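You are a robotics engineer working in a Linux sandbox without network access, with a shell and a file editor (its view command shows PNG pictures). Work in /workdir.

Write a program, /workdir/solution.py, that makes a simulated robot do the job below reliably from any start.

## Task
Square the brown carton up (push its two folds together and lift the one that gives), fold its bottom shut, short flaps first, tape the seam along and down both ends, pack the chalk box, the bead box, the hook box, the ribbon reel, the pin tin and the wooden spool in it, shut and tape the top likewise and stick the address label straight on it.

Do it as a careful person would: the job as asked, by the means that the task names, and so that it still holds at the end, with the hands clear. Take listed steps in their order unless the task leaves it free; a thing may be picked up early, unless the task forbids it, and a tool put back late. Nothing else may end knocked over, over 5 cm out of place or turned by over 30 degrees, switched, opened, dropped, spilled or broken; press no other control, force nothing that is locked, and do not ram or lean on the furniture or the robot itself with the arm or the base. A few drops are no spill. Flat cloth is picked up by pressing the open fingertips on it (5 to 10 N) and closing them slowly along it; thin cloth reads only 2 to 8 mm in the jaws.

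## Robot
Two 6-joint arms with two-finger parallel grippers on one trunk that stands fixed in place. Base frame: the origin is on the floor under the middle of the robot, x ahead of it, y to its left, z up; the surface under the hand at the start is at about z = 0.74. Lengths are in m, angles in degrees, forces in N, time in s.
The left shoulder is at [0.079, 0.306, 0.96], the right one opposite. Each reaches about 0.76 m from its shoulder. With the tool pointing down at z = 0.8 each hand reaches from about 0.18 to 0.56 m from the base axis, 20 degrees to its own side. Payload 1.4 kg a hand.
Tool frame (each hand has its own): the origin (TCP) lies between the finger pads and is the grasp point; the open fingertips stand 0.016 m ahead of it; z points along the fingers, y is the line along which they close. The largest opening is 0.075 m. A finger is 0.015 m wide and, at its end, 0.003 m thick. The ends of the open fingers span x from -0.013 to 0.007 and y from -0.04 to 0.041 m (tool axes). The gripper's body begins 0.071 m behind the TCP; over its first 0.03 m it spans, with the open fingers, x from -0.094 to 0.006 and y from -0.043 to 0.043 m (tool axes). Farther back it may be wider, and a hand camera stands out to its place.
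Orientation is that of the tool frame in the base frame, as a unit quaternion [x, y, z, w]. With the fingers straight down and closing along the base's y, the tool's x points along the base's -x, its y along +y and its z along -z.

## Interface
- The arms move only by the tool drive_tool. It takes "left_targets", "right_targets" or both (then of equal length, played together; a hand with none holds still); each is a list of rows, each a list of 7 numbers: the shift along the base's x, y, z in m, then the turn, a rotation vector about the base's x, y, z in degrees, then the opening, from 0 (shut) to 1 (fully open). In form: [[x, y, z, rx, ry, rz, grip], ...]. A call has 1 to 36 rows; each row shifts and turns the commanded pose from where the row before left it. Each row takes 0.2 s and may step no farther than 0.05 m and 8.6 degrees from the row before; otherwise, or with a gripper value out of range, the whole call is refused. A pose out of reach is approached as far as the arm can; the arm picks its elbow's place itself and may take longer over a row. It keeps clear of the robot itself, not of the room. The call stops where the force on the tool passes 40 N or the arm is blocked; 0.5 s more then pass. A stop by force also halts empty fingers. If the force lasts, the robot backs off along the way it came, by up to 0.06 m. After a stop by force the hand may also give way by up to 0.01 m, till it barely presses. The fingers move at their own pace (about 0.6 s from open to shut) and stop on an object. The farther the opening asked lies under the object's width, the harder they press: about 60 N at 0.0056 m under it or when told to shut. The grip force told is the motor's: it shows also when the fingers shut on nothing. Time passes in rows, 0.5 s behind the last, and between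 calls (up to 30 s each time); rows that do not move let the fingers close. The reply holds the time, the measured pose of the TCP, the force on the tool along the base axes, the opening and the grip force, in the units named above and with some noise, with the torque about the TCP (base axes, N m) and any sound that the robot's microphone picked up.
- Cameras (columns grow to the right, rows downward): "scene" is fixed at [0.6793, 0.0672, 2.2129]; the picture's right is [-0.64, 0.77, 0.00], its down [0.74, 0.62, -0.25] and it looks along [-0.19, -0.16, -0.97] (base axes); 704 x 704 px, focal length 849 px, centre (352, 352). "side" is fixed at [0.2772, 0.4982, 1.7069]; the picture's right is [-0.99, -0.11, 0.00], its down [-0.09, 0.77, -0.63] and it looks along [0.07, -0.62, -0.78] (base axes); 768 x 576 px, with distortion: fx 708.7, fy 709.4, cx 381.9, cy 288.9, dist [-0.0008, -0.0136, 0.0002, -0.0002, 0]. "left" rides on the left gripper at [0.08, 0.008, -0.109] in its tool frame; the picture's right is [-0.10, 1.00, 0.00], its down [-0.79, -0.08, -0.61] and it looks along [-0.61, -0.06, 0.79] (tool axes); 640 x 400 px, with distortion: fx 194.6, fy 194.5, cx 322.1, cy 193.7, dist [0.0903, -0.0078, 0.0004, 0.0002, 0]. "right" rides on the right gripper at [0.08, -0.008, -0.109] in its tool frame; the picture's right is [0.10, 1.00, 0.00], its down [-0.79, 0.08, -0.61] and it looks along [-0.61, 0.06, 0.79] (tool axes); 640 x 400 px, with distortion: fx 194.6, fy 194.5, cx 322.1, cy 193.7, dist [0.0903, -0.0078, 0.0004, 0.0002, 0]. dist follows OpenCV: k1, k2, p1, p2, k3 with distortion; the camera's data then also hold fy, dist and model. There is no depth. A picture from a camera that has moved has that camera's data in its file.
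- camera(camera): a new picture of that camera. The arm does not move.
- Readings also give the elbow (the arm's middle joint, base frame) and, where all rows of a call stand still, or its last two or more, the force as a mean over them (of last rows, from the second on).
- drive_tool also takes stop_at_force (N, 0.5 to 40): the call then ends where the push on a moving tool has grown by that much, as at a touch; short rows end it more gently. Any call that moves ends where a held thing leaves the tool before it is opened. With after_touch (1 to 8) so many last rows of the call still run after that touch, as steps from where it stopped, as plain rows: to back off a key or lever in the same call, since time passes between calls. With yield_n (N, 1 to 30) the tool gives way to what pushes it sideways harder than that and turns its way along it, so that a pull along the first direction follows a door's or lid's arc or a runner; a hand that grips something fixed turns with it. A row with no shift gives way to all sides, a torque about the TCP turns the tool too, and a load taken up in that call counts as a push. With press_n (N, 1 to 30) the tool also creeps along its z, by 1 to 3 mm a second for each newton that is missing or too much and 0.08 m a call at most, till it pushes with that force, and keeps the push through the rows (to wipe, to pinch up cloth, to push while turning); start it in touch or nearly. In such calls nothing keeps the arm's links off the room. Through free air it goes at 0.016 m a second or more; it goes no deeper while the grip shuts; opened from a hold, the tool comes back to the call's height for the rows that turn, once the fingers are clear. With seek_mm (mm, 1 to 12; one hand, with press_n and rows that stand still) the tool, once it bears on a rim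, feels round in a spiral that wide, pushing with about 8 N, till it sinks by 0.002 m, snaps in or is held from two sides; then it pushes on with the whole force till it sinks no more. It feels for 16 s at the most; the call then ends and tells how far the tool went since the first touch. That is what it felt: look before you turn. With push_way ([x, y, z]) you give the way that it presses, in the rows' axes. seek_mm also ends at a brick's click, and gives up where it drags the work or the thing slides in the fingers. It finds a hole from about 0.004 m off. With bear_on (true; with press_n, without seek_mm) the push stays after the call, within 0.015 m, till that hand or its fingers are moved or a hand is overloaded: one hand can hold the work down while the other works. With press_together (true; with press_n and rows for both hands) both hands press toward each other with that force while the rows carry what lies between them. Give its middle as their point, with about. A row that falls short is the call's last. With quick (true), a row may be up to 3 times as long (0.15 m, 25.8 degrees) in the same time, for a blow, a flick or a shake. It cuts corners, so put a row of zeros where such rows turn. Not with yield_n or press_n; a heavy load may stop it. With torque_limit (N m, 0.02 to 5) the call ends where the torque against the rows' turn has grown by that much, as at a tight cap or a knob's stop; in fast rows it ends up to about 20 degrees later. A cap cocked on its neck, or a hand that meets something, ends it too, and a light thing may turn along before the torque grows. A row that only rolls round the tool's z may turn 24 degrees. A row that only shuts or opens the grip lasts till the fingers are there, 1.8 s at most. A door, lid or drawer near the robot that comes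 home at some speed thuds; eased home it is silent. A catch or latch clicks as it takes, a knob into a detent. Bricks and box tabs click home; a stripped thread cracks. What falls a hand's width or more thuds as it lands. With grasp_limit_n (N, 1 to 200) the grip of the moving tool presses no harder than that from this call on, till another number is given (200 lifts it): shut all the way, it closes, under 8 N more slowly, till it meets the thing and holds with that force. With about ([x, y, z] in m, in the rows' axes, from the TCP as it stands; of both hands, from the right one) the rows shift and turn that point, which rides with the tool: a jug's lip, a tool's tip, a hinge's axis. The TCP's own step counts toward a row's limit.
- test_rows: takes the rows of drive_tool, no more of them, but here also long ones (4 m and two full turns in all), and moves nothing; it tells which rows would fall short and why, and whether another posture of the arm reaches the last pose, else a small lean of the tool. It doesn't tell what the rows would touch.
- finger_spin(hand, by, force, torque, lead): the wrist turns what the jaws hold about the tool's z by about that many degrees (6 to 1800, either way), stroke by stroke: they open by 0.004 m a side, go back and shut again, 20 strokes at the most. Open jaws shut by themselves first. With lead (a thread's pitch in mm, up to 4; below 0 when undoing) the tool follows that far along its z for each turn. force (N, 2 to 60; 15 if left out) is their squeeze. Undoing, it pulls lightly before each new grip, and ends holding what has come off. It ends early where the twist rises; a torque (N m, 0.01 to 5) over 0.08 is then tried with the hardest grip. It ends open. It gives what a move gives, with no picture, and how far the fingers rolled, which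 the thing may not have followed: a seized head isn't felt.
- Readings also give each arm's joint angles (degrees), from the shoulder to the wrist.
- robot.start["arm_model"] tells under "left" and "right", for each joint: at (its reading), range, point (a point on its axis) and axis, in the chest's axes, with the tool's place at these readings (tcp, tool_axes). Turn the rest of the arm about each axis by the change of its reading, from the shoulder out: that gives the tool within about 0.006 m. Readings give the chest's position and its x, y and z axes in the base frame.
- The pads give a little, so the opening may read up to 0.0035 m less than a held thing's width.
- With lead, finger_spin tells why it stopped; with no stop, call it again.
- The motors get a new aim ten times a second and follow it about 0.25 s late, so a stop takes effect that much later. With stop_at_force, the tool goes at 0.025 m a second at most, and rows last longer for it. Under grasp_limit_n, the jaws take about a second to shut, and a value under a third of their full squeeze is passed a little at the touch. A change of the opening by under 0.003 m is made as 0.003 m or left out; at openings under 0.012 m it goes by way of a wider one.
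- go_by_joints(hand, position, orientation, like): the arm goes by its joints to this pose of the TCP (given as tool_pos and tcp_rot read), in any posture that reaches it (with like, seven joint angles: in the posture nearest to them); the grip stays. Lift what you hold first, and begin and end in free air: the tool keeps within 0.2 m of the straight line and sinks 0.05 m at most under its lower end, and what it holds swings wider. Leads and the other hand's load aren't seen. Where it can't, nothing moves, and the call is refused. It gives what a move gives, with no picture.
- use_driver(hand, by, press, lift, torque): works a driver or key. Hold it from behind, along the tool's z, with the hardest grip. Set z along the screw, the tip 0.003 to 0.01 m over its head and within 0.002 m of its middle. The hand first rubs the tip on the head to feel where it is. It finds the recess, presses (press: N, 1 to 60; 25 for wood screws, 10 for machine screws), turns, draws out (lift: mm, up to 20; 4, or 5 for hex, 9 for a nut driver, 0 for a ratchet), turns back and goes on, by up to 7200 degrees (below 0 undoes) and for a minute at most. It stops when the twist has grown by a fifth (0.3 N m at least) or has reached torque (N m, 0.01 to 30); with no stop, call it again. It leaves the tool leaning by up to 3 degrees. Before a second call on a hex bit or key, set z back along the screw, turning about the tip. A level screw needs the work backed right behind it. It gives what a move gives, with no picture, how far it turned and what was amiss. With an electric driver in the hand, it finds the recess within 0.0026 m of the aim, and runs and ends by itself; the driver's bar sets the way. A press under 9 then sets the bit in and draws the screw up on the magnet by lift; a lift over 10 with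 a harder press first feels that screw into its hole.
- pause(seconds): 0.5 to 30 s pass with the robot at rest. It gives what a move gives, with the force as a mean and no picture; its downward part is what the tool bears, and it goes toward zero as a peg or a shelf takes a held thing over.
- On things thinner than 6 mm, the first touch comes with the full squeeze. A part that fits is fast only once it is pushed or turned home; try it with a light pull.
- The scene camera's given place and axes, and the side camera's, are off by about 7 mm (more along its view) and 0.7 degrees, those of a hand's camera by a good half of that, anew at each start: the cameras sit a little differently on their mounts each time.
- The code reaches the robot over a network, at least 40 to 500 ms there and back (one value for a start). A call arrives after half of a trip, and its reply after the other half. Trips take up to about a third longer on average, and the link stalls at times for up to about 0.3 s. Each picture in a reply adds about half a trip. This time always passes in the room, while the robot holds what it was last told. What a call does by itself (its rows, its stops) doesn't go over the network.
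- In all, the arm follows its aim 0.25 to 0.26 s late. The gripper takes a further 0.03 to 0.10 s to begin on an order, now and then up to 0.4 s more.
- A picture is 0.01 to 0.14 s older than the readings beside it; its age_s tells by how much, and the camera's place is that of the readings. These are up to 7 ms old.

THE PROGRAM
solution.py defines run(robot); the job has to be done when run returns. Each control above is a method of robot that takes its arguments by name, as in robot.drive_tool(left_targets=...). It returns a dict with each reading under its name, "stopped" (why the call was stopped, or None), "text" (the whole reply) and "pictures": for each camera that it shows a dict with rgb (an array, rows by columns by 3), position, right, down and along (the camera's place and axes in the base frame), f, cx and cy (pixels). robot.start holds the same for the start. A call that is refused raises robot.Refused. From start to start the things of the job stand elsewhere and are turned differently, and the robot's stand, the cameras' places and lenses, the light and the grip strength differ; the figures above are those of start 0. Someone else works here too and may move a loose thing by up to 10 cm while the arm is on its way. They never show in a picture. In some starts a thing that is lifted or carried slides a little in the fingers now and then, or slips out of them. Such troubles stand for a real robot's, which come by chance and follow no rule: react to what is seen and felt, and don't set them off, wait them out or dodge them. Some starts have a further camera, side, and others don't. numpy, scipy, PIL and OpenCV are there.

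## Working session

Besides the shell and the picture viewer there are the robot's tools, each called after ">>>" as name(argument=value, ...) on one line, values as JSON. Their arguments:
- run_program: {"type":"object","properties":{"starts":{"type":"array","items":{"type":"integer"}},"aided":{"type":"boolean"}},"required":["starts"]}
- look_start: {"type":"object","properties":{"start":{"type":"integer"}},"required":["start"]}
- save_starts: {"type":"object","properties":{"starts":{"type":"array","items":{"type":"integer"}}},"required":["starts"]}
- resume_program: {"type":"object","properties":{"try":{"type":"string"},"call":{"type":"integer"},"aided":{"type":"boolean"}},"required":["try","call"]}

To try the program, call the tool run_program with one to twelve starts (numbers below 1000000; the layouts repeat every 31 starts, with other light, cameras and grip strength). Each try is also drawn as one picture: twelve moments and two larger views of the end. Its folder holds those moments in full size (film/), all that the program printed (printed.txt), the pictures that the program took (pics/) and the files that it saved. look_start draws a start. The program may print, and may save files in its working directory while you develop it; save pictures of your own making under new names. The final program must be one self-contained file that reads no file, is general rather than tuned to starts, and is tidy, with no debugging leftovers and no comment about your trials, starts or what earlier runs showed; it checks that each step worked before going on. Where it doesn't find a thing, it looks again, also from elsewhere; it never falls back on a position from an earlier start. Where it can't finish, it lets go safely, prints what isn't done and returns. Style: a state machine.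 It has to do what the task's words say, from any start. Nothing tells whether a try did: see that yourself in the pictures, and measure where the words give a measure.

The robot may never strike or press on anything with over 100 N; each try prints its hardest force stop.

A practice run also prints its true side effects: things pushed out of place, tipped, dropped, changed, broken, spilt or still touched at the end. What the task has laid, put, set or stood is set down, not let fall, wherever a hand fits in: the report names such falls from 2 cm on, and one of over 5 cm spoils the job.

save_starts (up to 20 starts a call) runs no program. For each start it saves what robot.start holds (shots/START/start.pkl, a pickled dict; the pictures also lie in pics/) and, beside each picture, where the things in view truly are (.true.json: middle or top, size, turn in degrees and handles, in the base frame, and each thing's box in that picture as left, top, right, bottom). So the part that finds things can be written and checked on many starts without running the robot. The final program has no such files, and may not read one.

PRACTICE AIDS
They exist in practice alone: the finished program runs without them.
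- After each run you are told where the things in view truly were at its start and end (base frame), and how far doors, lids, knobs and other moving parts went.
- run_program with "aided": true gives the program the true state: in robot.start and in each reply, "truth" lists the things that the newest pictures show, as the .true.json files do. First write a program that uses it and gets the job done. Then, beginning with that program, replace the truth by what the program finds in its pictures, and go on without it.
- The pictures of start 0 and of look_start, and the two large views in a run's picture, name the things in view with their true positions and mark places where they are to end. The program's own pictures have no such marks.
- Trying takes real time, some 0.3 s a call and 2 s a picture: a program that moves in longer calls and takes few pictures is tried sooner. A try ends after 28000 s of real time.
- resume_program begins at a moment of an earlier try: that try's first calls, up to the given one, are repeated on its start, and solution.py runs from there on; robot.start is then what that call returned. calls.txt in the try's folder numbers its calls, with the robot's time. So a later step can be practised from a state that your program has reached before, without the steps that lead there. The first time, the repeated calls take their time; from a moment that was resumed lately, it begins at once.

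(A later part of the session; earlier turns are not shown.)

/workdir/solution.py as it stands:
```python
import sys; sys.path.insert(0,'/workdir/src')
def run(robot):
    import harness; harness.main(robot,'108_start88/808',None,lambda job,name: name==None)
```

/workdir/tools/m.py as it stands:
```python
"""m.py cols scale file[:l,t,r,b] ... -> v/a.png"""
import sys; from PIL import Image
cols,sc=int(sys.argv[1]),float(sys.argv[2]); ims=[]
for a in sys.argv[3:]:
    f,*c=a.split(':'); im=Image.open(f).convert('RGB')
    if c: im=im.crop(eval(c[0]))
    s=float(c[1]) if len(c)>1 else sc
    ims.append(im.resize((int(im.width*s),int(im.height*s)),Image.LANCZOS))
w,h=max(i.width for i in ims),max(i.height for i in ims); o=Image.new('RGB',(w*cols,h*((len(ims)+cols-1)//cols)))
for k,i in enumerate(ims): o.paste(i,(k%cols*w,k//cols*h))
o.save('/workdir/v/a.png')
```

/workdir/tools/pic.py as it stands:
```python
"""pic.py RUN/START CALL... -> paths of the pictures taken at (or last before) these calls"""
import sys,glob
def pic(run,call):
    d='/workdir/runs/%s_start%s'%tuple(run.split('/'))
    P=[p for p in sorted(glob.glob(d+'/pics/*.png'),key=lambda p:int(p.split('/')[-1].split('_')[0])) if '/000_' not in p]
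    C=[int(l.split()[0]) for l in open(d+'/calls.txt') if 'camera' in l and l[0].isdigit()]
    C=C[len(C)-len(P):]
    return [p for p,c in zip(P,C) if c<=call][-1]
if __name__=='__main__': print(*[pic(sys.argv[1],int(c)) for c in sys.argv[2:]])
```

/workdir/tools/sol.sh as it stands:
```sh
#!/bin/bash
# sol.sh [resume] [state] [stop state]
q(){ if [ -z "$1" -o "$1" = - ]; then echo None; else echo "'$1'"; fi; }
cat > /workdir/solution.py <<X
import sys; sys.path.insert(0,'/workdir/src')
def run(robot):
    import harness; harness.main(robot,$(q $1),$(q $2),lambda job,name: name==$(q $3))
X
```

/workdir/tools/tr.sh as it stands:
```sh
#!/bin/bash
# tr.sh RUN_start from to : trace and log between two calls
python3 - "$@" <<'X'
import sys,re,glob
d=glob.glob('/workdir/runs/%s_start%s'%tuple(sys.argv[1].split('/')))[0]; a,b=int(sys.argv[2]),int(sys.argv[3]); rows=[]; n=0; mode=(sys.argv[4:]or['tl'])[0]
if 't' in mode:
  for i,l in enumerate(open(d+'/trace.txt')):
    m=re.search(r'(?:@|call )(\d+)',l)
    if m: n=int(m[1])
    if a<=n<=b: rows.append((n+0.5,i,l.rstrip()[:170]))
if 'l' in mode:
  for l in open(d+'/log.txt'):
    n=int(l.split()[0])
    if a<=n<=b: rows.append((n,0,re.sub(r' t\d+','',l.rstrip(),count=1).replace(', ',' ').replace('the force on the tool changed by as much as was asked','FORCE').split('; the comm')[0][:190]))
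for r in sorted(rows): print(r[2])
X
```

```bash
cd /workdir && tools/tr.sh 110/88 808 1000 t | grep -v "see@" | cut -c1-170 | head -70
```

```text
== take_gun call 808 t0 cpu1
    goal [ 0.475  -0.2     0.7945] -52.0
  peek@811 [56 34  2] y-27.0 t90 sk89 bT90 fB90 fT90 lT90 rT90
  fit@817 slr (0.552 -0.175 -27) sk91 L86 R89 N88 F88 sup0.62 n402 | [5 4 2] y-27.0 t90 sk89 bT90 fT90 lT90 rT90
== take_gun call 817 t1317 cpu2
    goal [ 0.475  -0.2     0.7945] -52.0
    carry {'left': (10, 55, -45), 'right': (85, 45, 45)}
  fit@822 slr (0.548 -0.178 -27) sk91 L86 R89 N88 F88 sup0.73 n357 | [2 0 2] y-27.0 t90 sk89 bT90 fT90 lB90 lT90 rT90
  fit@830 slr (0.469 -0.196 -54) sk91 L86 R89 N87 F88 sup0.80 n392 | [-1 -1  2] y-54.0 t90 sk89 bT90 fT90 lB90 lT90 rT90
== take_gun call 830 t1342 cpu3
  peek@835 [-1 -1  2] y-54.0 t90 sk89 bT90 fT90 lB90 lT90
  peek@837 [-1 -1  2] y-54.0 t90 sk89 bT90 fT90 lB90 lT90 gun err(uvw) [1 2 6] y37.0 t0 | est y37 t2
== tape call 837 t1355 cpu4
  fit@843 slr (0.470 -0.195 -54) sk91 L86 R89 N86 F87 sup0.70 n214 | [ 0 -1  2] y-54.0 t90 sk89 bT90 fT90 lT90 rT90
    hold [-0.0059 -0.001  -0.0046] [-6.9  9.  27.2]
  fit@846 sl (0.468 -0.196 -54) sk91 L90 R90 N86 F88 sup0.69 n161 | [-1 -1  2] y-54.0 t90 sk89 bT90 fT90 lT90 rT90
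    roll [ 0.1275 -0.046  88.      0.      0.    ] [ 0.1231  0.0001 -0.0517] 89 []
    roll [ 0.1275 -0.046  88.     -6.5     0.    ] [ 0.1299  0.0011 -0.0524] 88 ['rip']
    roll [ 0.1275 -0.036  88.     -6.5    -1.    ] [ 0.1297  0.0019 -0.0445] 88 []
    roll [ 0.1275 -0.024  88.     -6.5    -1.    ] [ 0.1299  0.0017 -0.0322] 88 ['rip']
    roll [ 0.1275 -0.008  88.     -6.5    -1.    ] [ 0.1295  0.0013 -0.0165] 88 ['rip']
    roll [ 0.1275 -0.004  88.     -1.     -1.    ] [ 0.1232  0.0015 -0.0067] 89 []
    roll [ 0.098  0.02  88.     0.     0.   ] [ 0.0922 -0.0011  0.0145] 89 []
    roll [ 0.096  0.014 88.     0.     6.5  ] [0.0917 0.003  0.011 ] 89 ['rip']
    roll [ 0.05   0.014 88.    -1.     6.5  ] [0.0473 0.0062 0.0123] 89 ['rip', 'rip']
  peek@856 [-1 -1  2] y-54.0 t90 sk89 bT90 fT90 lT90 rT90 gun err(uvw) [-3  2  3] y-50.0 t90 | est y7 t91
    hold [-0.0085 -0.0021  0.0028] [-1.5  3.1 20.6]
    roll [ 0.     0.014 78.    -1.     6.5  ] [-0.0011  0.0062  0.0124] 79 ['rip', 'rip']
    roll [-0.04   0.014 60.    -1.     6.5  ] [-0.043   0.0061  0.0111] 61 ['rip', 'rip', 'rip']
    roll [-0.075  0.014 52.    -1.     6.5  ] [-0.0751  0.0036  0.0099] 53 ['rip']
    roll [-0.104  0.014 46.    -1.     6.5  ] [-0.1038  0.0038  0.0094] 47 ['rip', 'rip']
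  peek@864 [-1 -1  2] y-54.0 t90 sk89 bT90 fB90 fT90 lB90 lT90 gun err(uvw) [-1  5  5] y-55.0 t90 | est y-52 t90
    roll [-0.1295 -0.002  38.      0.      1.    ] [-0.1365  0.0025 -0.0137] 40 []
    roll [-0.1295 -0.0053 38.      0.      1.    ] [-0.1364  0.0023 -0.0158] 40 []
    roll [-0.1275 -0.0063 38.      7.      0.    ] [-0.1329  0.0026 -0.0168] 39 ['rip']
    roll [-0.1275 -0.0182 38.      7.      1.    ] [-0.1328  0.003  -0.0289] 40 ['rip']
    roll [-0.1275 -0.0301 38.      7.      1.    ] [-0.133   0.0034 -0.0396] 40 []
    roll [-0.1275 -0.042  38.      7.      1.    ] [-0.1333  0.0035 -0.0515] 40 ['rip']
  peek@871 [-1 -1  2] y-54.0 t90 sk89 bT90 fB90 fT90 lB90 lT90 gun err(uvw) [-3 -2  4] y-55.0 t89 | est y-54 t90
    roll [-0.1275 -0.054  42.      1.      1.    ] [-0.1275 -0.0003 -0.0618] 43 []
    roll [-0.1275 -0.054  46.      2.      1.    ] [-0.1283 -0.0009 -0.0624] 47 []
    roll [-0.1275 -0.054  50.      2.      1.    ] [-0.1294 -0.0003 -0.0618] 51 ['snap']
    roll [-0.16  0.05 65.    0.    0.  ] [-0.1613  0.0017  0.0444] 65 []
    roll [-0.02  0.08 70.    0.    0.  ] [-0.0249 -0.0011  0.0742] 71 []
    rips [3] [3] [8] [3]
== check_tape call 877 t1438 cpu5
  peek@881 [-1 -1  2] y-54.0 t90 sk89 bT90 fB90 fT90 lB90 lT90 gun err(uvw) [3 1 6] y38.0 t1 | est y38 t3
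  fit@889 slr (0.469 -0.196 -54) sk92 L90 R90 N88 F89 sup0.81 n396 | [-1  0  2] y-54.0 t90 sk89 bT90 fT90 lB90 lT90 rT90
  fit@889 slr (0.469 -0.196 -54) sk91 L90 R90 N47 F48 sup0.69 n423 | [-1 -1  2] y-54.0 t90 sk89 bT90 fT90 lB90 lT90 rT90
== return_gun call 889 t1464 cpu6
    move gun tape gun [ 0.3383 -0.4974  0.769 ] 37.3898 tape gun [ 0.4183 -0.5394  0.769 ] 8.0036 ()
  peek@899 [-1  0  2] y-54.0 t90 sk89 bB90 bT90 fB90 rT90
  peek@901 [-1  0  2] y-54.0 t90 sk89 bB90 bT90 fT90 rT90 gun err(uvw) [1 0 0] y37.0 t0 | est y38 t1
  peek@904 [-1  0  2] y-54.0 t90 sk89 bB90 bT90 rT90 gun err(uvw) [2 0 1] y7.0 t1 | est y8 t1
== return_gun call 907 t1492 cpu9
== stick_label call 909 t1496 cpu9
  peek@916 [-1  0  2] y-54.0 t90
    peel [ 0.2 -0.4 -1.3] 0.0004 ['snap']
    peel [ 0.3 -0.8 -1.6] 0.0004 ['snap']
    peel [-0.5  0.2 -1.4] 0.0004 ['snap']
    peel [ 0.7  0.4 -2.4] 0.0004 ['snap']
    hanging scene 0.9522216 [-0.0168 -0.0007] -1.0
  fit@926 slr (0.470 -0.196 -54) sk92 L90 R90 N88 F89 sup0.89 n289 | [ 0 -1  2] y-54.0 t90 sk89 bT90 fT90 lB90 lT90 rT90
    feel right 0.8538 0.0002 [-0.6 -0.6  0.5]
    feel right 0.8513 -0.0003 [-0.5 -0.1  1.1]
    feel right 0.8498 0.0002 [ 0.5 -0.6  2. ]
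    feel right 0.8474 -0.0002 [-1.2 -0.5  2.1]
    feel right 0.8471 0.0015 [-1.9 -1.5  7. ]
    feel right 0.8467 0.0031 [-1.6 -0.7 11.1]
    feel right 0.8462 0.0046 [-3.2 -2.  15.8]
```

```bash
cd /workdir && ls runs/110_start88/pics | tail -40 | tr '\n' ' '; python3 tools/m.py 3 0.65 $(python3 tools/pic.py 110/88 933 934 935 998 999 1000)
```

```text
917_left.json 917_left.png 925_scene.json 925_scene.png 932_left.json 932_left.png 942_right.json 942_right.png 948_scene.json 948_scene.png 949_left.json 949_left.png 950_right.json 950_right.png 953_scene.json 953_scene.png 955_right.json 955_right.png 957_right.json 957_right.png 960_right.json 960_right.png 962_right.json 962_right.png 965_right.json 965_right.png 970_scene.json 970_scene.png 972_left.json 972_left.png 977_left.json 977_left.png 984_scene.json 984_scene.png 985_scene.json 985_scene.png 986_left.json 986_left.png 987_right.json 987_right.png 
```

View /workdir/v/a.png

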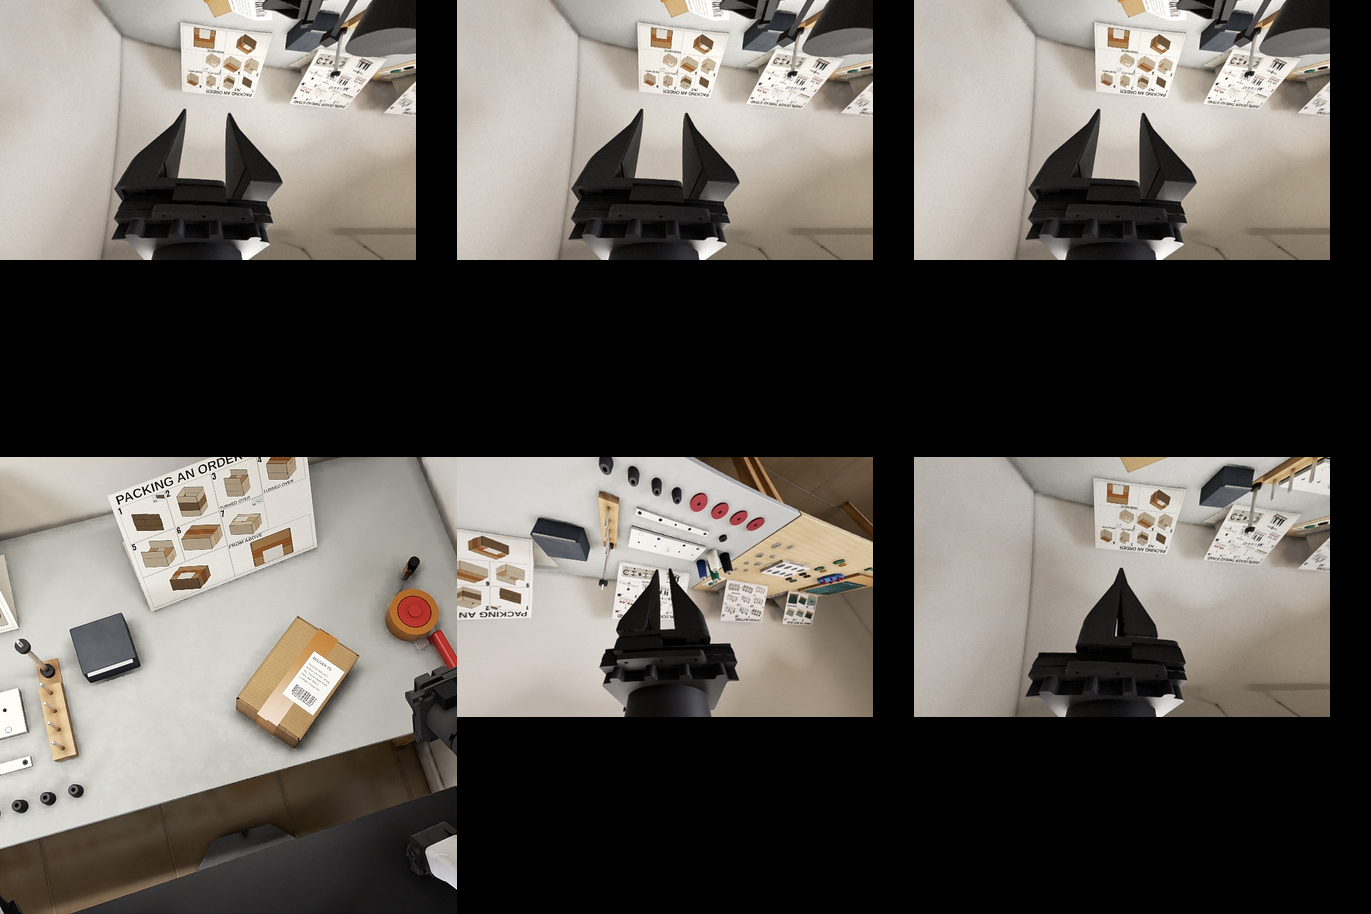

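```bash
cd /workdir && tools/sol.sh
```

```text
(no output)
```

>>> run_program(starts=[96,98,101,102,103,106,109,112,115,120,122], aided=true)

```text
start 96: the program ran to its end; ended at 1768 s after 1022 calls; force stops 0; side effects: none; picture: runs/111_start96/film.png
truly, at the start (base frame, m): brown carton middle [0.465, -0.066, 0.742], turned -91.0 degrees; chalk box middle [0.454, 0.266, 0.752], turned 180.0 degrees; brown carton inside top [0.421, -0.065, 0.818], turned -91.0 degrees; bead box middle [0.54, 0.298, 0.757], turned -25.0 degrees; hook box middle [0.535, 0.102, 0.75], turned -29.0 degrees; ribbon reel middle [0.614, 0.076, 0.754], turned -4.0 degrees; pin tin middle [0.624, 0.286, 0.753], turned 172.0 degrees; wooden spool middle [0.437, 0.081, 0.76], turned 152.0 degrees; address label middle [0.651, 0.18, 0.815], turned -91.0 degrees; brown carton front bottom flap middle [0.376, -0.064, 0.742], turned to 0.0 degrees (shut 90.0, open 0.0); brown carton left bottom flap middle [0.381, -0.029, 0.748], turned to 0.0 degrees (shut 90.0, open 0.0); brown carton back bottom flap middle [0.373, -0.214, 0.751], turned to 0.0 degrees (shut 90.0, open 0.0); cone holder middle [0.357, 0.362, 0.757], turned -91.0 degrees; spool rod middle [0.45, 0.365, 0.794], turned -91.0 degrees; brown carton right bottom flap middle [0.376, -0.249, 0.744], turned to -0.0 degrees (shut 90.0, open 0.0); brown carton left wall middle [0.466, -0.031, 0.748], turned to 2.0 degrees (shut 90.0, open 0.0)
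truly, at the end (base frame, m): brown carton middle [0.537, -0.166, 0.792], turned -52.0 degrees; chalk box middle [0.544, -0.236, 0.759], turned -60.0 degrees; brown carton inside top [0.477, -0.214, 0.748], turned -52.0 degrees; bead box middle [0.507, -0.186, 0.76], turned -57.0 degrees; hook box middle [0.467, -0.141, 0.757], turned -47.0 degrees; ribbon reel middle [0.429, -0.185, 0.761], turned 110.0 degrees; pin tin middle [0.49, -0.268, 0.76], turned 128.0 degrees; wooden spool middle [0.46, -0.233, 0.764], turned -82.0 degrees; address label middle [0.455, -0.233, 0.845], turned -143.0 degrees; spool rod middle [0.45, 0.365, 0.794], turned -91.0 degrees; cone holder middle [0.359, 0.422, 0.757], turned -91.0 degrees; cone holder middle [0.357, 0.362, 0.757], turned -91.0 degrees; cone holder middle [0.36, 0.482, 0.757], turned -91.0 degrees; spool rod middle [0.492, 0.364, 0.794], turned -91.0 degrees; cone holder middle [0.361, 0.542, 0.757], turned -91.0 degrees; spool rod middle [0.534, 0.363, 0.794], turned -91.0 degrees
truly, parts that move: brown carton front bottom flap turns from 90 (shut) to 0 (open) degrees: 0 at the start, -4 to 90.3 on the way, 90 at the end; brown carton left bottom flap turns from 90 (shut) to 0 (open) degrees: 0 at the start, -0.8 to 162.1 on the way, 89.7 at the end; brown carton back bottom flap turns from 90 (shut) to 0 (open) degrees: 0 at the start, -2.4 to 90.3 on the way, 90 at the end; brown carton right bottom flap turns from 90 (shut) to 0 (open) degrees: -0 at the start, -1.4 to 163 on the way, 89.7 at the end; brown carton left wall turns from 90 (shut) to 0 (open) degrees: 2 at the start, 2 to 89.8 on the way, 88.2 at the end; brown carton back wall turns from 90 (shut) to 0 (open) degrees: 178 at the start, 90.2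 to 178 on the way, 91.8 at the end; brown carton left top flap turns from 90 (shut) to 0 (open) degrees: 0 at the start, 0 to 146.6 on the way, 90 at the end; brown carton front top flap turns from 90 (shut) to 0 (open) degrees: 0 at the start, -0.9 to 90.3 on the way, 90.2 at the end
@461 fetch: stopped in row 8 (left hand): the held thing left the tool; the commanded pose is now the measured
@1019 Done.
END call 1022 t1768 cpu81 mem217 [0.537,

start 98: the program ran to its end; ended at 1405 s after 892 calls; force stops 0; side effects: none; picture: runs/111_start98/film.png
truly, at the start (base frame, m): brown carton middle [0.447, -0.19, 0.742], turned -91.0 degrees; chalk box middle [0.33, 0.073, 0.752], turned 42.0 degrees; brown carton inside top [0.402, -0.189, 0.818], turned -91.0 degrees; bead box middle [0.535, 0.138, 0.757], turned -88.0 degrees; hook box middle [0.371, -0.019, 0.75], turned -128.0 degrees; ribbon reel middle [0.392, 0.196, 0.754], turned 91.0 degrees; pin tin middle [0.503, -0.002, 0.753], turned -73.0 degrees; wooden spool middle [0.616, -0.055, 0.76], turned 162.0 degrees; address label middle [0.657, 0.072, 0.815], turned -93.0 degrees; cone holder middle [0.379, 0.443, 0.757], turned -93.0 degrees; brown carton left bottom flap middle [0.362, -0.153, 0.748], turned to 0.0 degrees (shut 90.0, open 0.0); brown carton front bottom flap middle [0.358, -0.188, 0.742], turned to 0.0 degrees (shut 90.0, open 0.0); felt pad middle [0.383, 0.519, 0.744], turned -93.0 degrees; cone holder middle [0.375, 0.383, 0.757], turned -93.0 degrees; thread guide bar middle [0.469, 0.478, 0.746], turned -93.0 degrees; brown carton left wall middle [0.447, -0.155, 0.748], turned to 2.0 degrees (shut 90.0, open 0.0)
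truly, at the end (base frame, m): brown carton middle [0.553, -0.19, 0.792], turned -53.0 degrees; chalk box middle [0.561, -0.26, 0.759], turned -62.0 degrees; brown carton inside top [0.492, -0.236, 0.748], turned -53.0 degrees; bead box middle [0.527, -0.211, 0.76], turned -58.0 degrees; hook box middle [0.483, -0.162, 0.757], turned -46.0 degrees; ribbon reel middle [0.45, -0.21, 0.761], turned -131.0 degrees; pin tin middle [0.506, -0.289, 0.76], turned -129.0 degrees; wooden spool middle [0.476, -0.259, 0.764], turned 23.0 degrees; address label middle [0.472, -0.261, 0.845], turned -143.0 degrees; cone holder middle [0.379, 0.443, 0.757], turned -93.0 degrees; cone holder middle [0.375, 0.383, 0.757], turned -93.0 degrees; cone holder middle [0.372, 0.323, 0.757], turned -93.0 degrees; spool rod middle [0.462, 0.263, 0.794], turned -93.0 degrees; felt pad middle [0.383, 0.519, 0.744], turned -93.0 degrees; cone holder middle [0.369, 0.263, 0.757], turned -93.0 degrees; thread guide bar middle [0.469, 0.478, 0.746], turned -93.0 degrees
truly, parts that move: brown carton left bottom flap turns from 90 (shut) to 0 (open) degrees: 0 at the start, -1.5 to 165.4 on the way, 89.7 at the end; brown carton front bottom flap turns from 90 (shut) to 0 (open) degrees: 0 at the start, -5 to 90.3 on the way, 90 at the end; brown carton left wall turns from 90 (shut) to 0 (open) degrees: 2 at the start, 2 to 90.1 on the way, 88.7 at the end; brown carton left top flap turns from 90 (shut) to 0 (open) degrees: 0 at the start, -0.4 to 146.5 on the way, 90 at the end; brown carton front top flap turns from 90 (shut) to 0 (open) degrees: 0 at the start, -0.7 to 90.3 on the way, 90.2 at the end; brown carton back bottom flap turns from 90 (shut) to 0 (open) degrees: 0 at the start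, -7.8 to 90.3 on the way, 90 at the end; brown carton back wall turns from 90 (shut) to 0 (open) degrees: 178 at the start, 89.9 to 178 on the way, 91.3 at the end; brown carton back top flap turns from 90 (shut) to 0 (open) degrees: 0 at the start, -1 to 90.3 on the way, 90.3 at the end
@36 clear_bench: the fingers missed the wooden spool
@889 Done.
END call 892 t1405 cpu63 mem264 [0.553,

start 101: the program ran to its end; ended at 1789 s after 993 calls; force stops 0; side effects: none; picture: runs/111_start101/film.png
truly, at the start (base frame, m): brown carton middle [0.489, -0.214, 0.742], turned -65.0 degrees; chalk box middle [0.483, 0.019, 0.752], turned -70.0 degrees; brown carton inside top [0.449, -0.233, 0.818], turned -65.0 degrees; bead box middle [0.556, -0.01, 0.757], turned 76.0 degrees; hook box middle [0.615, 0.156, 0.75], turned 3.0 degrees; ribbon reel middle [0.399, 0.126, 0.754], turned -63.0 degrees; pin tin middle [0.61, 0.073, 0.753], turned 172.0 degrees; wooden spool middle [0.625, -0.013, 0.76], turned 92.0 degrees; address label middle [0.72, 0.041, 0.815], turned -102.0 degrees; brown carton left bottom flap middle [0.398, -0.219, 0.748], turned to 0.0 degrees (shut 90.0, open 0.0); brown carton front bottom flap middle [0.409, -0.252, 0.742], turned to 0.0 degrees (shut 90.0, open 0.0); cone holder middle [0.424, 0.433, 0.757], turned -91.0 degrees; cone holder middle [0.423, 0.373, 0.757], turned -91.0 degrees; brown carton left wall middle [0.474, -0.182, 0.748], turned to 2.0 degrees (shut 90.0, open 0.0); cone holder middle [0.421, 0.313, 0.757], turned -91.0 degrees; felt pad middle [0.425, 0.509, 0.744], turned -91.0 degrees
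truly, at the end (base frame, m): brown carton middle [0.54, -0.143, 0.792], turned -71.0 degrees; chalk box middle [0.524, -0.211, 0.759], turned -81.0 degrees; brown carton inside top [0.467, -0.168, 0.748], turned -71.0 degrees; bead box middle [0.501, -0.151, 0.76], turned 111.0 degrees; hook box middle [0.474, -0.096, 0.757], turned 110.0 degrees; ribbon reel middle [0.43, -0.125, 0.761], turned -81.0 degrees; pin tin middle [0.463, -0.225, 0.76], turned 108.0 degrees; wooden spool middle [0.444, -0.18, 0.764], turned -170.0 degrees; address label middle [0.442, -0.197, 0.845], turned -163.0 degrees; cone holder middle [0.424, 0.433, 0.757], turned -91.0 degrees; cone holder middle [0.423, 0.373, 0.757], turned -91.0 degrees; cone holder middle [0.421, 0.313, 0.757], turned -91.0 degrees; felt pad middle [0.425, 0.509, 0.744], turned -91.0 degrees; cone holder middle [0.42, 0.253, 0.757], turned -91.0 degrees; spool rod middle [0.513, 0.256, 0.794], turned -91.0 degrees; brown carton back top flap middle [0.432, -0.186, 0.843], turned to 90.2 degrees (shut 90.0, open 0.0)
truly, parts that move: brown carton left bottom flap turns from 90 (shut) to 0 (open) degrees: 0 at the start, -2 to 163 on the way, 89.7 at the end; brown carton front bottom flap turns from 90 (shut) to 0 (open) degrees: 0 at the start, -3.5 to 90.3 on the way, 90 at the end; brown carton left wall turns from 90 (shut) to 0 (open) degrees: 2 at the start, 2 to 90.3 on the way, 87.9 at the end; brown carton left top flap turns from 90 (shut) to 0 (open) degrees: 0 at the start, -0.4 to 146.5 on the way, 89.9 at the end; brown carton front top flap turns from 90 (shut) to 0 (open) degrees: 0 at the start, -0.4 to 90.3 on the way, 90.2 at the end; brown carton back wall turns from 90 (shut) to 0 (open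) degrees: 178 at the start, 89.7 to 178 on the way, 92.1 at the end; brown carton back bottom flap turns from 90 (shut) to 0 (open) degrees: 0 at the start, -1.6 to 90.3 on the way, 90 at the end; brown carton back top flap turns from 90 (shut) to 0 (open) degrees: 0 at the start, -1.3 to 90.3 on the way, 90.2 at the end
@461 fetch: the fingers missed the hook box
@805 tape: the tape does not run along the whole seam and down both ends
@990 Done.
END call 993 t1787 cpu72 mem266 [0.54, -

start 102: the program ran to its end; ended at 1406 s after 903 calls; force stops 0; side effects: none; picture: runs/111_start102/film.png
truly, at the start (base frame, m): brown carton middle [0.542, -0.178, 0.742], turned -88.0 degrees; chalk box middle [0.525, 0.144, 0.752], turned 166.0 degrees; brown carton inside top [0.498, -0.179, 0.818], turned -88.0 degrees; bead box middle [0.436, -0.03, 0.757], turned 11.0 degrees; hook box middle [0.582, 0.065, 0.75], turned -179.0 degrees; ribbon reel middle [0.422, 0.117, 0.754], turned -90.0 degrees; pin tin middle [0.508, 0.044, 0.753], turned 165.0 degrees; wooden spool middle [0.345, 0.12, 0.76], turned 12.0 degrees; address label middle [0.678, 0.103, 0.815], turned -85.0 degrees; brown carton front bottom flap middle [0.453, -0.18, 0.742], turned to 0.0 degrees (shut 90.0, open 0.0); brown carton left bottom flap middle [0.456, -0.145, 0.748], turned to 0.0 degrees (shut 90.0, open 0.0); cone holder middle [0.38, 0.427, 0.757], turned -88.0 degrees; cone holder middle [0.382, 0.367, 0.757], turned -88.0 degrees; felt pad middle [0.376, 0.503, 0.744], turned -88.0 degrees; brown carton back bottom flap middle [0.458, -0.33, 0.751], turned to 0.0 degrees (shut 90.0, open 0.0); cone holder middle [0.384, 0.307, 0.757], turned -88.0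 degrees
truly, at the end (base frame, m): brown carton middle [0.552, -0.17, 0.792], turned -52.0 degrees; chalk box middle [0.557, -0.239, 0.759], turned 125.0 degrees; brown carton inside top [0.491, -0.217, 0.748], turned -52.0 degrees; bead box middle [0.525, -0.187, 0.76], turned 127.0 degrees; hook box middle [0.482, -0.14, 0.757], turned -48.0 degrees; ribbon reel middle [0.443, -0.188, 0.761], turned -121.0 degrees; wooden spool middle [0.474, -0.23, 0.764], turned 8.0 degrees; address label middle [0.471, -0.242, 0.845], turned -142.0 degrees; cone holder middle [0.38, 0.427, 0.757], turned -88.0 degrees; cone holder middle [0.382, 0.367, 0.757], turned -88.0 degrees; cone holder middle [0.384, 0.307, 0.757], turned -88.0 degrees; felt pad middle [0.376, 0.503, 0.744], turned -88.0 degrees; spool rod middle [0.48, 0.256, 0.794], turned -88.0 degrees; thread guide bar middle [0.466, 0.47, 0.746], turned -88.0 degrees; cone holder middle [0.387, 0.247, 0.757], turned -88.0 degrees; brown carton back top flap middle [0.463, -0.244, 0.843], turned to 90.3 degrees (shut 90.0, open 0.0)
truly, parts that move: brown carton front bottom flap turns from 90 (shut) to 0 (open) degrees: 0 at the start, -2.9 to 90.3 on the way, 90 at the end; brown carton left bottom flap turns from 90 (shut) to 0 (open) degrees: 0 at the start, -0.3 to 167.5 on the way, 89.7 at the end; brown carton back bottom flap turns from 90 (shut) to 0 (open) degrees: 0 at the start, -1.6 to 90.3 on the way, 90 at the end; brown carton left wall turns from 90 (shut) to 0 (open) degrees: 2 at the start, 2 to 90.2 on the way, 88.4 at the end; brown carton right bottom flap turns from 90 (shut) to 0 (open) degrees: -0 at the start, -1 to 165.4 on the way, 89.7 at the end; brown carton back wall turns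 from 90 (shut) to 0 (open) degrees: 178 at the start, 89.8 to 178 on the way, 91.6 at the end; brown carton left top flap turns from 90 (shut) to 0 (open) degrees: 0 at the start, -1.2 to 146.6 on the way, 90 at the end; brown carton front top flap turns from 90 (shut) to 0 (open) degrees: 0 at the start, -1.2 to 90.1 on the way, 90.1 at the end
@408 fetch: the bead box is not where it was seen
@900 Done.
END call 903 t1406 cpu67 mem216 [0.552,

start 103: the program ran to its end; ended at 1683 s after 937 calls; force stops 0; side effects: none; picture: runs/111_start103/film.png
truly, at the start (base frame, m): brown carton middle [0.452, -0.231, 0.742], turned -116.0 degrees; chalk box middle [0.312, 0.013, 0.752], turned 26.0 degrees; brown carton inside top [0.412, -0.211, 0.818], turned -116.0 degrees; bead box middle [0.396, 0.029, 0.757], turned 12.0 degrees; hook box middle [0.505, -0.017, 0.75], turned -82.0 degrees; ribbon reel middle [0.349, 0.142, 0.754], turned -127.0 degrees; pin tin middle [0.541, 0.106, 0.753], turned -166.0 degrees; wooden spool middle [0.591, -0.072, 0.76], turned -36.0 degrees; address label middle [0.655, 0.078, 0.815], turned -94.0 degrees; cone holder middle [0.321, 0.407, 0.757], turned -89.0 degrees; cone holder middle [0.322, 0.347, 0.757], turned -89.0 degrees; felt pad middle [0.32, 0.483, 0.744], turned -89.0 degrees; brown carton front bottom flap middle [0.372, -0.192, 0.742], turned to 0.0 degrees (shut 90.0, open 0.0); brown carton back bottom flap middle [0.306, -0.326, 0.751], turned to 0.0 degrees (shut 90.0, open 0.0); brown carton left bottom flap middle [0.391, -0.162, 0.748], turned to 0.0 degrees (shut 90.0, open 0.0); thread guide bar middle [0.409, 0.449, 0.746], turned -89.0 degrees
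truly, at the end (base frame, m): brown carton middle [0.554, -0.171, 0.792], turned -52.0 degrees; chalk box middle [0.56, -0.241, 0.759], turned -61.0 degrees; brown carton inside top [0.494, -0.218, 0.748], turned -52.0 degrees; bead box middle [0.526, -0.188, 0.76], turned 127.0 degrees; hook box middle [0.484, -0.142, 0.757], turned -44.0 degrees; pin tin middle [0.505, -0.27, 0.76], turned -54.0 degrees; wooden spool middle [0.478, -0.239, 0.764], turned -165.0 degrees; address label middle [0.477, -0.243, 0.845], turned -143.0 degrees; cone holder middle [0.321, 0.407, 0.757], turned -89.0 degrees; cone holder middle [0.322, 0.347, 0.757], turned -89.0 degrees; felt pad middle [0.32, 0.483, 0.744], turned -89.0 degrees; cone holder middle [0.323, 0.287, 0.757], turned -89.0 degrees; thread guide bar middle [0.409, 0.449, 0.746], turned -89.0 degrees; spool rod middle [0.417, 0.234, 0.794], turned -89.0 degrees; spool rod middle [0.459, 0.235, 0.794], turned -89.0 degrees; felt pad middle [0.319, 0.566, 0.744], turned -89.0 degrees
truly, parts that move: brown carton front bottom flap turns from 90 (shut) to 0 (open) degrees: 0 at the start, -3.9 to 90.3 on the way, 90 at the end; brown carton back bottom flap turns from 90 (shut) to 0 (open) degrees: 0 at the start, -1.7 to 90.3 on the way, 90 at the end; brown carton left bottom flap turns from 90 (shut) to 0 (open) degrees: 0 at the start, -0.6 to 165.1 on the way, 89.7 at the end; brown carton left wall turns from 90 (shut) to 0 (open) degrees: 2 at the start, 2 to 90.1 on the way, 87.7 at the end; brown carton back wall turns from 90 (shut) to 0 (open) degrees: 178 at the start, 89.9 to 178 on the way, 92.3 at the end; brown carton left top flap turns from 90 (shut) to 0 (open) degrees: 0 at the start, 0 to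 146.6 on the way, 90 at the end; brown carton front top flap turns from 90 (shut) to 0 (open) degrees: 0 at the start, -19.5 to 90.3 on the way, 90.2 at the end; brown carton right bottom flap turns from 90 (shut) to 0 (open) degrees: -0 at the start, -0 to 164 on the way, 89.7 at the end
@478 fetch: the fingers missed the pin tin
@934 Done.
END call 937 t1682 cpu64 mem233 [0.554,

start 106: the program ran to its end; ended at 3054 s after 1734 calls; force stops 0; side effects: none; picture: runs/111_start106/film.png
truly, at the start (base frame, m): brown carton middle [0.478, -0.051, 0.742], turned -93.0 degrees; chalk box middle [0.445, 0.13, 0.752], turned 64.0 degrees; brown carton inside top [0.433, -0.048, 0.818], turned -93.0 degrees; bead box middle [0.318, 0.27, 0.757], turned -11.0 degrees; hook box middle [0.529, 0.133, 0.75], turned -121.0 degrees; ribbon reel middle [0.405, 0.274, 0.754], turned -13.0 degrees; pin tin middle [0.368, 0.158, 0.753], turned 74.0 degrees; wooden spool middle [0.616, 0.263, 0.76], turned 104.0 degrees; address label middle [0.649, 0.136, 0.815], turned -81.0 degrees; spool rod middle [0.424, 0.354, 0.794], turned -94.0 degrees; spool rod middle [0.466, 0.351, 0.794], turned -94.0 degrees; cone holder middle [0.331, 0.356, 0.757], turned -94.0 degrees; brown carton left bottom flap middle [0.395, -0.011, 0.748], turned to 0.0 degrees (shut 90.0, open 0.0); spool rod middle [0.508, 0.348, 0.794], turned -94.0 degrees; brown carton front bottom flap middle [0.389, -0.046, 0.742], turned to 0.0 degrees (shut 90.0, open 0.0); rod block middle [0.519, 0.347, 0.754], turned -94.0 degrees
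truly, at the end (base frame, m): brown carton middle [0.528, -0.154, 0.792], turned -55.0 degrees; chalk box middle [0.531, -0.227, 0.759], turned 120.0 degrees; brown carton inside top [0.465, -0.198, 0.748], turned -55.0 degrees; bead box middle [0.5, -0.174, 0.76], turned 120.0 degrees; hook box middle [0.455, -0.124, 0.757], turned -48.0 degrees; pin tin middle [0.479, -0.254, 0.76], turned -157.0 degrees; wooden spool middle [0.45, -0.217, 0.764], turned -160.0 degrees; address label middle [0.441, -0.217, 0.845], turned -145.0 degrees; spool rod middle [0.424, 0.354, 0.794], turned -94.0 degrees; cone holder middle [0.335, 0.416, 0.757], turned -94.0 degrees; cone holder middle [0.331, 0.356, 0.757], turned -94.0 degrees; cone holder middle [0.34, 0.476, 0.757], turned -94.0 degrees; spool rod middle [0.466, 0.351, 0.794], turned -94.0 degrees; cone holder middle [0.344, 0.536, 0.757], turned -94.0 degrees; spool rod middle [0.508, 0.348, 0.794], turned -94.0 degrees; spool rod middle [0.55, 0.345, 0.794], turned -94.0 degrees
truly, parts that move: brown carton left bottom flap turns from 90 (shut) to 0 (open) degrees: 0 at the start, -1.7 to 166.4 on the way, 89.7 at the end; brown carton front bottom flap turns from 90 (shut) to 0 (open) degrees: 0 at the start, -6.1 to 90.3 on the way, 90 at the end; brown carton left wall turns from 90 (shut) to 0 (open) degrees: 2 at the start, 2 to 90.4 on the way, 87.8 at the end; brown carton back bottom flap turns from 90 (shut) to 0 (open) degrees: 0 at the start, -2.3 to 90.3 on the way, 90 at the end; brown carton left top flap turns from 90 (shut) to 0 (open) degrees: 0 at the start, -0.2 to 146.5 on the way, 90 at the end; brown carton back wall turns from 90 (shut) to 0 (open) degrees: 178 at the start, 89.6 to 178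 on the way, 92.2 at the end; brown carton front top flap turns from 90 (shut) to 0 (open) degrees: 0 at the start, -1.7 to 90.3 on the way, 90.2 at the end; brown carton back top flap turns from 90 (shut) to 0 (open) degrees: 0 at the start, -1.2 to 90.3 on the way, 90.3 at the end
@1145 fetch: the fingers missed the chalk box
@1338 fetch: stopped in row 3 (left hand): the held thing left the tool; the commanded pose is now the measure
@1731 Done.
END call 1734 t3054 cpu121 mem229 [0.528

start 109: the program ran to its end; ended at 1442 s after 917 calls; force stops 0; side effects: none; picture: runs/111_start109/film.png
truly, at the start (base frame, m): brown carton middle [0.432, -0.122, 0.742], turned -86.0 degrees; chalk box middle [0.266, 0.022, 0.752], turned -166.0 degrees; brown carton inside top [0.387, -0.125, 0.818], turned -86.0 degrees; bead box middle [0.279, 0.111, 0.757], turned 15.0 degrees; hook box middle [0.496, 0.079, 0.75], turned 34.0 degrees; ribbon reel middle [0.31, 0.235, 0.754], turned 18.0 degrees; pin tin middle [0.382, 0.17, 0.753], turned -86.0 degrees; wooden spool middle [0.418, 0.228, 0.76], turned -174.0 degrees; address label middle [0.594, 0.14, 0.815], turned -86.0 degrees; brown carton left bottom flap middle [0.344, -0.093, 0.748], turned to 0.0 degrees (shut 90.0, open 0.0); brown carton front bottom flap middle [0.343, -0.128, 0.742], turned to 0.0 degrees (shut 90.0, open 0.0); brown carton left wall middle [0.429, -0.087, 0.748], turned to 2.0 degrees (shut 90.0, open 0.0); brown carton back bottom flap middle [0.353, -0.278, 0.751], turned to 0.0 degrees (shut 90.0, open 0.0); spool rod middle [0.376, 0.305, 0.794], turned -86.0 degrees; brown carton left top flap middle [0.514, -0.081, 0.748], turned to 0.0 degrees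 (shut 90.0, open 0.0); brown carton back wall middle [0.442, -0.271, 0.751], turned to 178.0 degrees (shut 90.0, open 0.0)
truly, at the end (base frame, m): brown carton middle [0.613, -0.146, 0.792], turned -47.0 degrees; chalk box middle [0.628, -0.215, 0.759], turned -58.0 degrees; brown carton inside top [0.557, -0.198, 0.748], turned -47.0 degrees; bead box middle [0.588, -0.172, 0.76], turned 131.0 degrees; hook box middle [0.539, -0.121, 0.757], turned -37.0 degrees; ribbon reel middle [0.508, -0.174, 0.761], turned -164.0 degrees; pin tin middle [0.578, -0.249, 0.76], turned -86.0 degrees; wooden spool middle [0.541, -0.219, 0.764], turned -24.0 degrees; address label middle [0.537, -0.223, 0.845], turned -137.0 degrees; spool rod middle [0.376, 0.305, 0.794], turned -86.0 degrees; spool rod middle [0.418, 0.308, 0.794], turned -86.0 degrees; cone holder middle [0.276, 0.413, 0.757], turned -86.0 degrees; spool rod middle [0.46, 0.311, 0.794], turned -86.0 degrees; cone holder middle [0.28, 0.354, 0.757], turned -86.0 degrees; cone holder middle [0.271, 0.473, 0.757], turned -86.0 degrees; cone holder middle [0.284, 0.294, 0.757], turned -86.0 degrees
truly, parts that move: brown carton left bottom flap turns from 90 (shut) to 0 (open) degrees: 0 at the start, 0 to 162.1 on the way, 89.7 at the end; brown carton front bottom flap turns from 90 (shut) to 0 (open) degrees: 0 at the start, -3.6 to 90.3 on the way, 90 at the end; brown carton left wall turns from 90 (shut) to 0 (open) degrees: 2 at the start, 2 to 90.2 on the way, 88.8 at the end; brown carton back bottom flap turns from 90 (shut) to 0 (open) degrees: 0 at the start, -1.5 to 90.3 on the way, 90 at the end; brown carton left top flap turns from 90 (shut) to 0 (open) degrees: 0 at the start, -0.2 to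 146.6 on the way, 89.9 at the end; brown carton back wall turns from 90 (shut) to 0 (open) degrees: 178 at the start, 89.8 to 178 on the way, 91.2 at the end; brown carton front top flap turns from 90 (shut) to 0 (open) degrees: 0 at the start, -1.5 to 90.3 on the way, 90.2 at the end; brown carton back top flap turns from 90 (shut) to 0 (open) degrees: 0 at the start, -0.8 to 90.3 on the way, 90.2 at the end
@914 Done.
END call 917 t1442 cpu73 mem266 [0.613,

start 112: the program ran to its end; ended at 1576 s after 919 calls; force stops 0; side effects: none; picture: runs/111_start112/film.png
truly, at the start (base frame, m): brown carton middle [0.406, -0.128, 0.742], turned -87.0 degrees; chalk box middle [0.458, 0.04, 0.752], turned 20.0 degrees; brown carton inside top [0.362, -0.13, 0.818], turned -87.0 degrees; bead box middle [0.36, 0.038, 0.757], turned -97.0 degrees; hook box middle [0.566, -0.001, 0.75], turned 10.0 degrees; ribbon reel middle [0.281, 0.199, 0.754], turned -128.0 degrees; pin tin middle [0.261, 0.011, 0.753], turned 7.0 degrees; wooden spool middle [0.427, 0.21, 0.76], turned -134.0 degrees; address label middle [0.575, 0.129, 0.815], turned -87.0 degrees; cone holder middle [0.261, 0.471, 0.757], turned -87.0 degrees; cone holder middle [0.264, 0.411, 0.757], turned -87.0 degrees; cone holder middle [0.267, 0.351, 0.757], turned -87.0 degrees; brown carton left bottom flap middle [0.32, -0.097, 0.748], turned to 0.0 degrees (shut 90.0, open 0.0); brown carton front bottom flap middle [0.318, -0.132, 0.742], turned to 0.0 degrees (shut 90.0, open 0.0); spool rod middle [0.362, 0.3, 0.794], turned -87.0 degrees; thread guide bar middle [0.348, 0.515, 0.746], turned -87.0 degrees
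truly, at the end (base frame, m): brown carton middle [0.591, -0.135, 0.792], turned -47.0 degrees; chalk box middle [0.604, -0.206, 0.759], turned -57.0 degrees; brown carton inside top [0.535, -0.188, 0.748], turned -47.0 degrees; bead box middle [0.567, -0.161, 0.76], turned -55.0 degrees; hook box middle [0.516, -0.111, 0.757], turned 139.0 degrees; ribbon reel middle [0.487, -0.16, 0.761], turned -153.0 degrees; pin tin middle [0.552, -0.239, 0.76], turned 158.0 degrees; wooden spool middle [0.518, -0.207, 0.764], turned -132.0 degrees; address label middle [0.523, -0.216, 0.845], turned -137.0 degrees; spool rod middle [0.362, 0.3, 0.794], turned -87.0 degrees; spool rod middle [0.404, 0.302, 0.794], turned -87.0 degrees; cone holder middle [0.264, 0.411, 0.757], turned -87.0 degrees; cone holder middle [0.267, 0.351, 0.757], turned -87.0 degrees; spool rod middle [0.446, 0.304, 0.794], turned -87.0 degrees; cone holder middle [0.261, 0.471, 0.757], turned -87.0 degrees; cone holder middle [0.27, 0.291, 0.757], turned -87.0 degrees
truly, parts that move: brown carton left bottom flap turns from 90 (shut) to 0 (open) degrees: 0 at the start, -1.5 to 164.8 on the way, 89.7 at the end; brown carton front bottom flap turns from 90 (shut) to 0 (open) degrees: 0 at the start, -2.1 to 90.3 on the way, 90 at the end; brown carton left wall turns from 90 (shut) to 0 (open) degrees: 2 at the start, 2 to 89.9 on the way, 87.4 at the end; brown carton left top flap turns from 90 (shut) to 0 (open) degrees: 0 at the start, -0.2 to 146.5 on the way, 89.9 at the end; brown carton front top flap turns from 90 (shut) to 0 (open) degrees: 0 at the start, -0.4 to 90.3 on the way, 90.2 at the end; brown carton back bottom flap turns from 90 (shut) to 0 (open) degrees: 0 at the start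, -1.5 to 90.3 on the way, 90 at the end; brown carton back wall turns from 90 (shut) to 0 (open) degrees: 178 at the start, 90.1 to 178 on the way, 92.6 at the end; brown carton back top flap turns from 90 (shut) to 0 (open) degrees: 0 at the start, -0.9 to 90.3 on the way, 90.2 at the end
@446 fetch: the hook box is not where it was seen
@503 fetch: the fingers missed the ribbon reel
@799 return_gun: stopped in row 7 (right hand): the held thing left the tool; the commanded pose is now the me
@916 Done.
END call 919 t1574 cpu87 mem262 [0.591,

start 115: the program ran to its end; ended at 2702 s after 1131 calls; force stops 0; side effects: none; picture: runs/111_start115/film.png
truly, at the start (base frame, m): brown carton middle [0.388, -0.175, 0.742], turned -74.0 degrees; chalk box middle [0.297, -0.015, 0.752], turned -29.0 degrees; brown carton inside top [0.346, -0.188, 0.818], turned -74.0 degrees; bead box middle [0.551, 0.206, 0.757], turned 179.0 degrees; hook box middle [0.462, 0.036, 0.75], turned -81.0 degrees; ribbon reel middle [0.457, 0.123, 0.754], turned -24.0 degrees; pin tin middle [0.344, 0.075, 0.753], turned -123.0 degrees; wooden spool middle [0.573, -0.02, 0.76], turned -58.0 degrees; address label middle [0.577, 0.097, 0.815], turned -84.0 degrees; brown carton back bottom flap middle [0.346, -0.344, 0.751], turned to 0.0 degrees (shut 90.0, open 0.0); brown carton front bottom flap middle [0.303, -0.2, 0.742], turned to 0.0 degrees (shut 90.0, open 0.0); brown carton back wall middle [0.431, -0.319, 0.751], turned to 178.0 degrees (shut 90.0, open 0.0); brown carton left bottom flap middle [0.297, -0.166, 0.748], turned to 0.0 degrees (shut 90.0, open 0.0); spool rod middle [0.354, 0.254, 0.794], turned -84.0 degrees; brown carton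 left wall middle [0.378, -0.142, 0.748], turned to 2.0 degrees (shut 90.0, open 0.0); spool rod middle [0.396, 0.258, 0.794], turned -84.0 degrees
truly, at the end (base frame, m): brown carton middle [0.534, -0.171, 0.792], turned -53.0 degrees; chalk box middle [0.546, -0.245, 0.759], turned 120.0 degrees; brown carton inside top [0.473, -0.218, 0.748], turned -53.0 degrees; bead box middle [0.513, -0.201, 0.76], turned -54.0 degrees; hook box middle [0.461, -0.157, 0.757], turned -48.0 degrees; ribbon reel middle [0.424, -0.207, 0.761], turned -51.0 degrees; pin tin middle [0.492, -0.277, 0.76], turned 56.0 degrees; wooden spool middle [0.459, -0.243, 0.764], turned 156.0 degrees; address label middle [0.451, -0.242, 0.845], turned -142.0 degrees; spool rod middle [0.354, 0.254, 0.794], turned -84.0 degrees; cone holder middle [0.242, 0.417, 0.757], turned -84.0 degrees; spool rod middle [0.396, 0.258, 0.794], turned -84.0 degrees; cone holder middle [0.249, 0.358, 0.757], turned -84.0 degrees; thread guide bar middle [0.325, 0.467, 0.746], turned -84.0 degrees; spool rod middle [0.437, 0.263, 0.794], turned -84.0 degrees; cone holder middle [0.255, 0.298, 0.757], turned -84.0 degrees
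truly, parts that move: brown carton back bottom flap turns from 90 (shut) to 0 (open) degrees: 0 at the start, -1.6 to 90.4 on the way, 90 at the end; brown carton front bottom flap turns from 90 (shut) to 0 (open) degrees: 0 at the start, -3.9 to 90.4 on the way, 90 at the end; brown carton back wall turns from 90 (shut) to 0 (open) degrees: 178 at the start, 90.5 to 178 on the way, 91.5 at the end; brown carton left bottom flap turns from 90 (shut) to 0 (open) degrees: 0 at the start, -0.9 to 163.2 on the way, 89.7 at the end; brown carton left wall turns from 90 (shut) to 0 (open) degrees: 2 at the start, 2 to 89.5 on the way, 88.5 at the end; brown carton back top flap turns from 90 (shut) to 0 (open) degrees: 0 at the start, -0.1 to 90.3 on the way, 90.2 at the end; brown carton front top flap turns from 90 (shut) to 0 (open) degrees: 0 at the start, -3.2 to 90.3 on the way, 90.2 at the end; brown carton left top flap turns from 90 (shut) to 0 (open) degrees: 0 at the start, -1.4 to 146.6 on the way, 89.9 at the end
@269 tape: stopped in row 4 (right hand): the held thing left the tool; the commanded pose is now the measured
@318 take_gun: the tape gun is not where it was seen
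@329 take_gun: the tape gun is not where it was seen
@510 fetch: stopped in row 7 (left hand): the held thing left the tool; the commanded pose is now the measured
@841 tape: stopped in row 32 (right hand): the held thing left the tool; the commanded pose is now the measure
@1004 return_gun: stopped in row 3 (right hand): the held thing left the tool; the commanded pose is now the m
@1128 Done.
END call 1131 t2699 cpu483 mem264 [0.534

start 120: the program ran to its end; ended at 2174 s after 1063 calls; force stops 0; side effects: none; picture: runs/111_start120/film.png
truly, at the start (base frame, m): brown carton middle [0.375, -0.284, 0.742], turned -80.0 degrees; chalk box middle [0.374, -0.006, 0.752], turned -87.0 degrees; brown carton inside top [0.331, -0.292, 0.818], turned -80.0 degrees; bead box middle [0.617, -0.08, 0.757], turned 79.0 degrees; hook box middle [0.275, -0.058, 0.75], turned -86.0 degrees; ribbon reel middle [0.357, 0.083, 0.754], turned 62.0 degrees; pin tin middle [0.604, 0.063, 0.753], turned 79.0 degrees; wooden spool middle [0.474, 0.105, 0.76], turned -60.0 degrees; address label middle [0.486, -0.062, 0.815], turned -85.0 degrees; cone holder middle [0.293, 0.362, 0.757], turned -92.0 degrees; cone holder middle [0.291, 0.302, 0.757], turned -92.0 degrees; felt pad middle [0.296, 0.438, 0.744], turned -92.0 degrees; thread guide bar middle [0.382, 0.399, 0.746], turned -92.0 degrees; cone holder middle [0.289, 0.242, 0.757], turned -92.0 degrees; brown carton left bottom flap middle [0.285, -0.265, 0.748], turned to 0.0 degrees (shut 90.0, open 0.0); felt pad middle [0.299, 0.521, 0.744], turned -92.0 degrees
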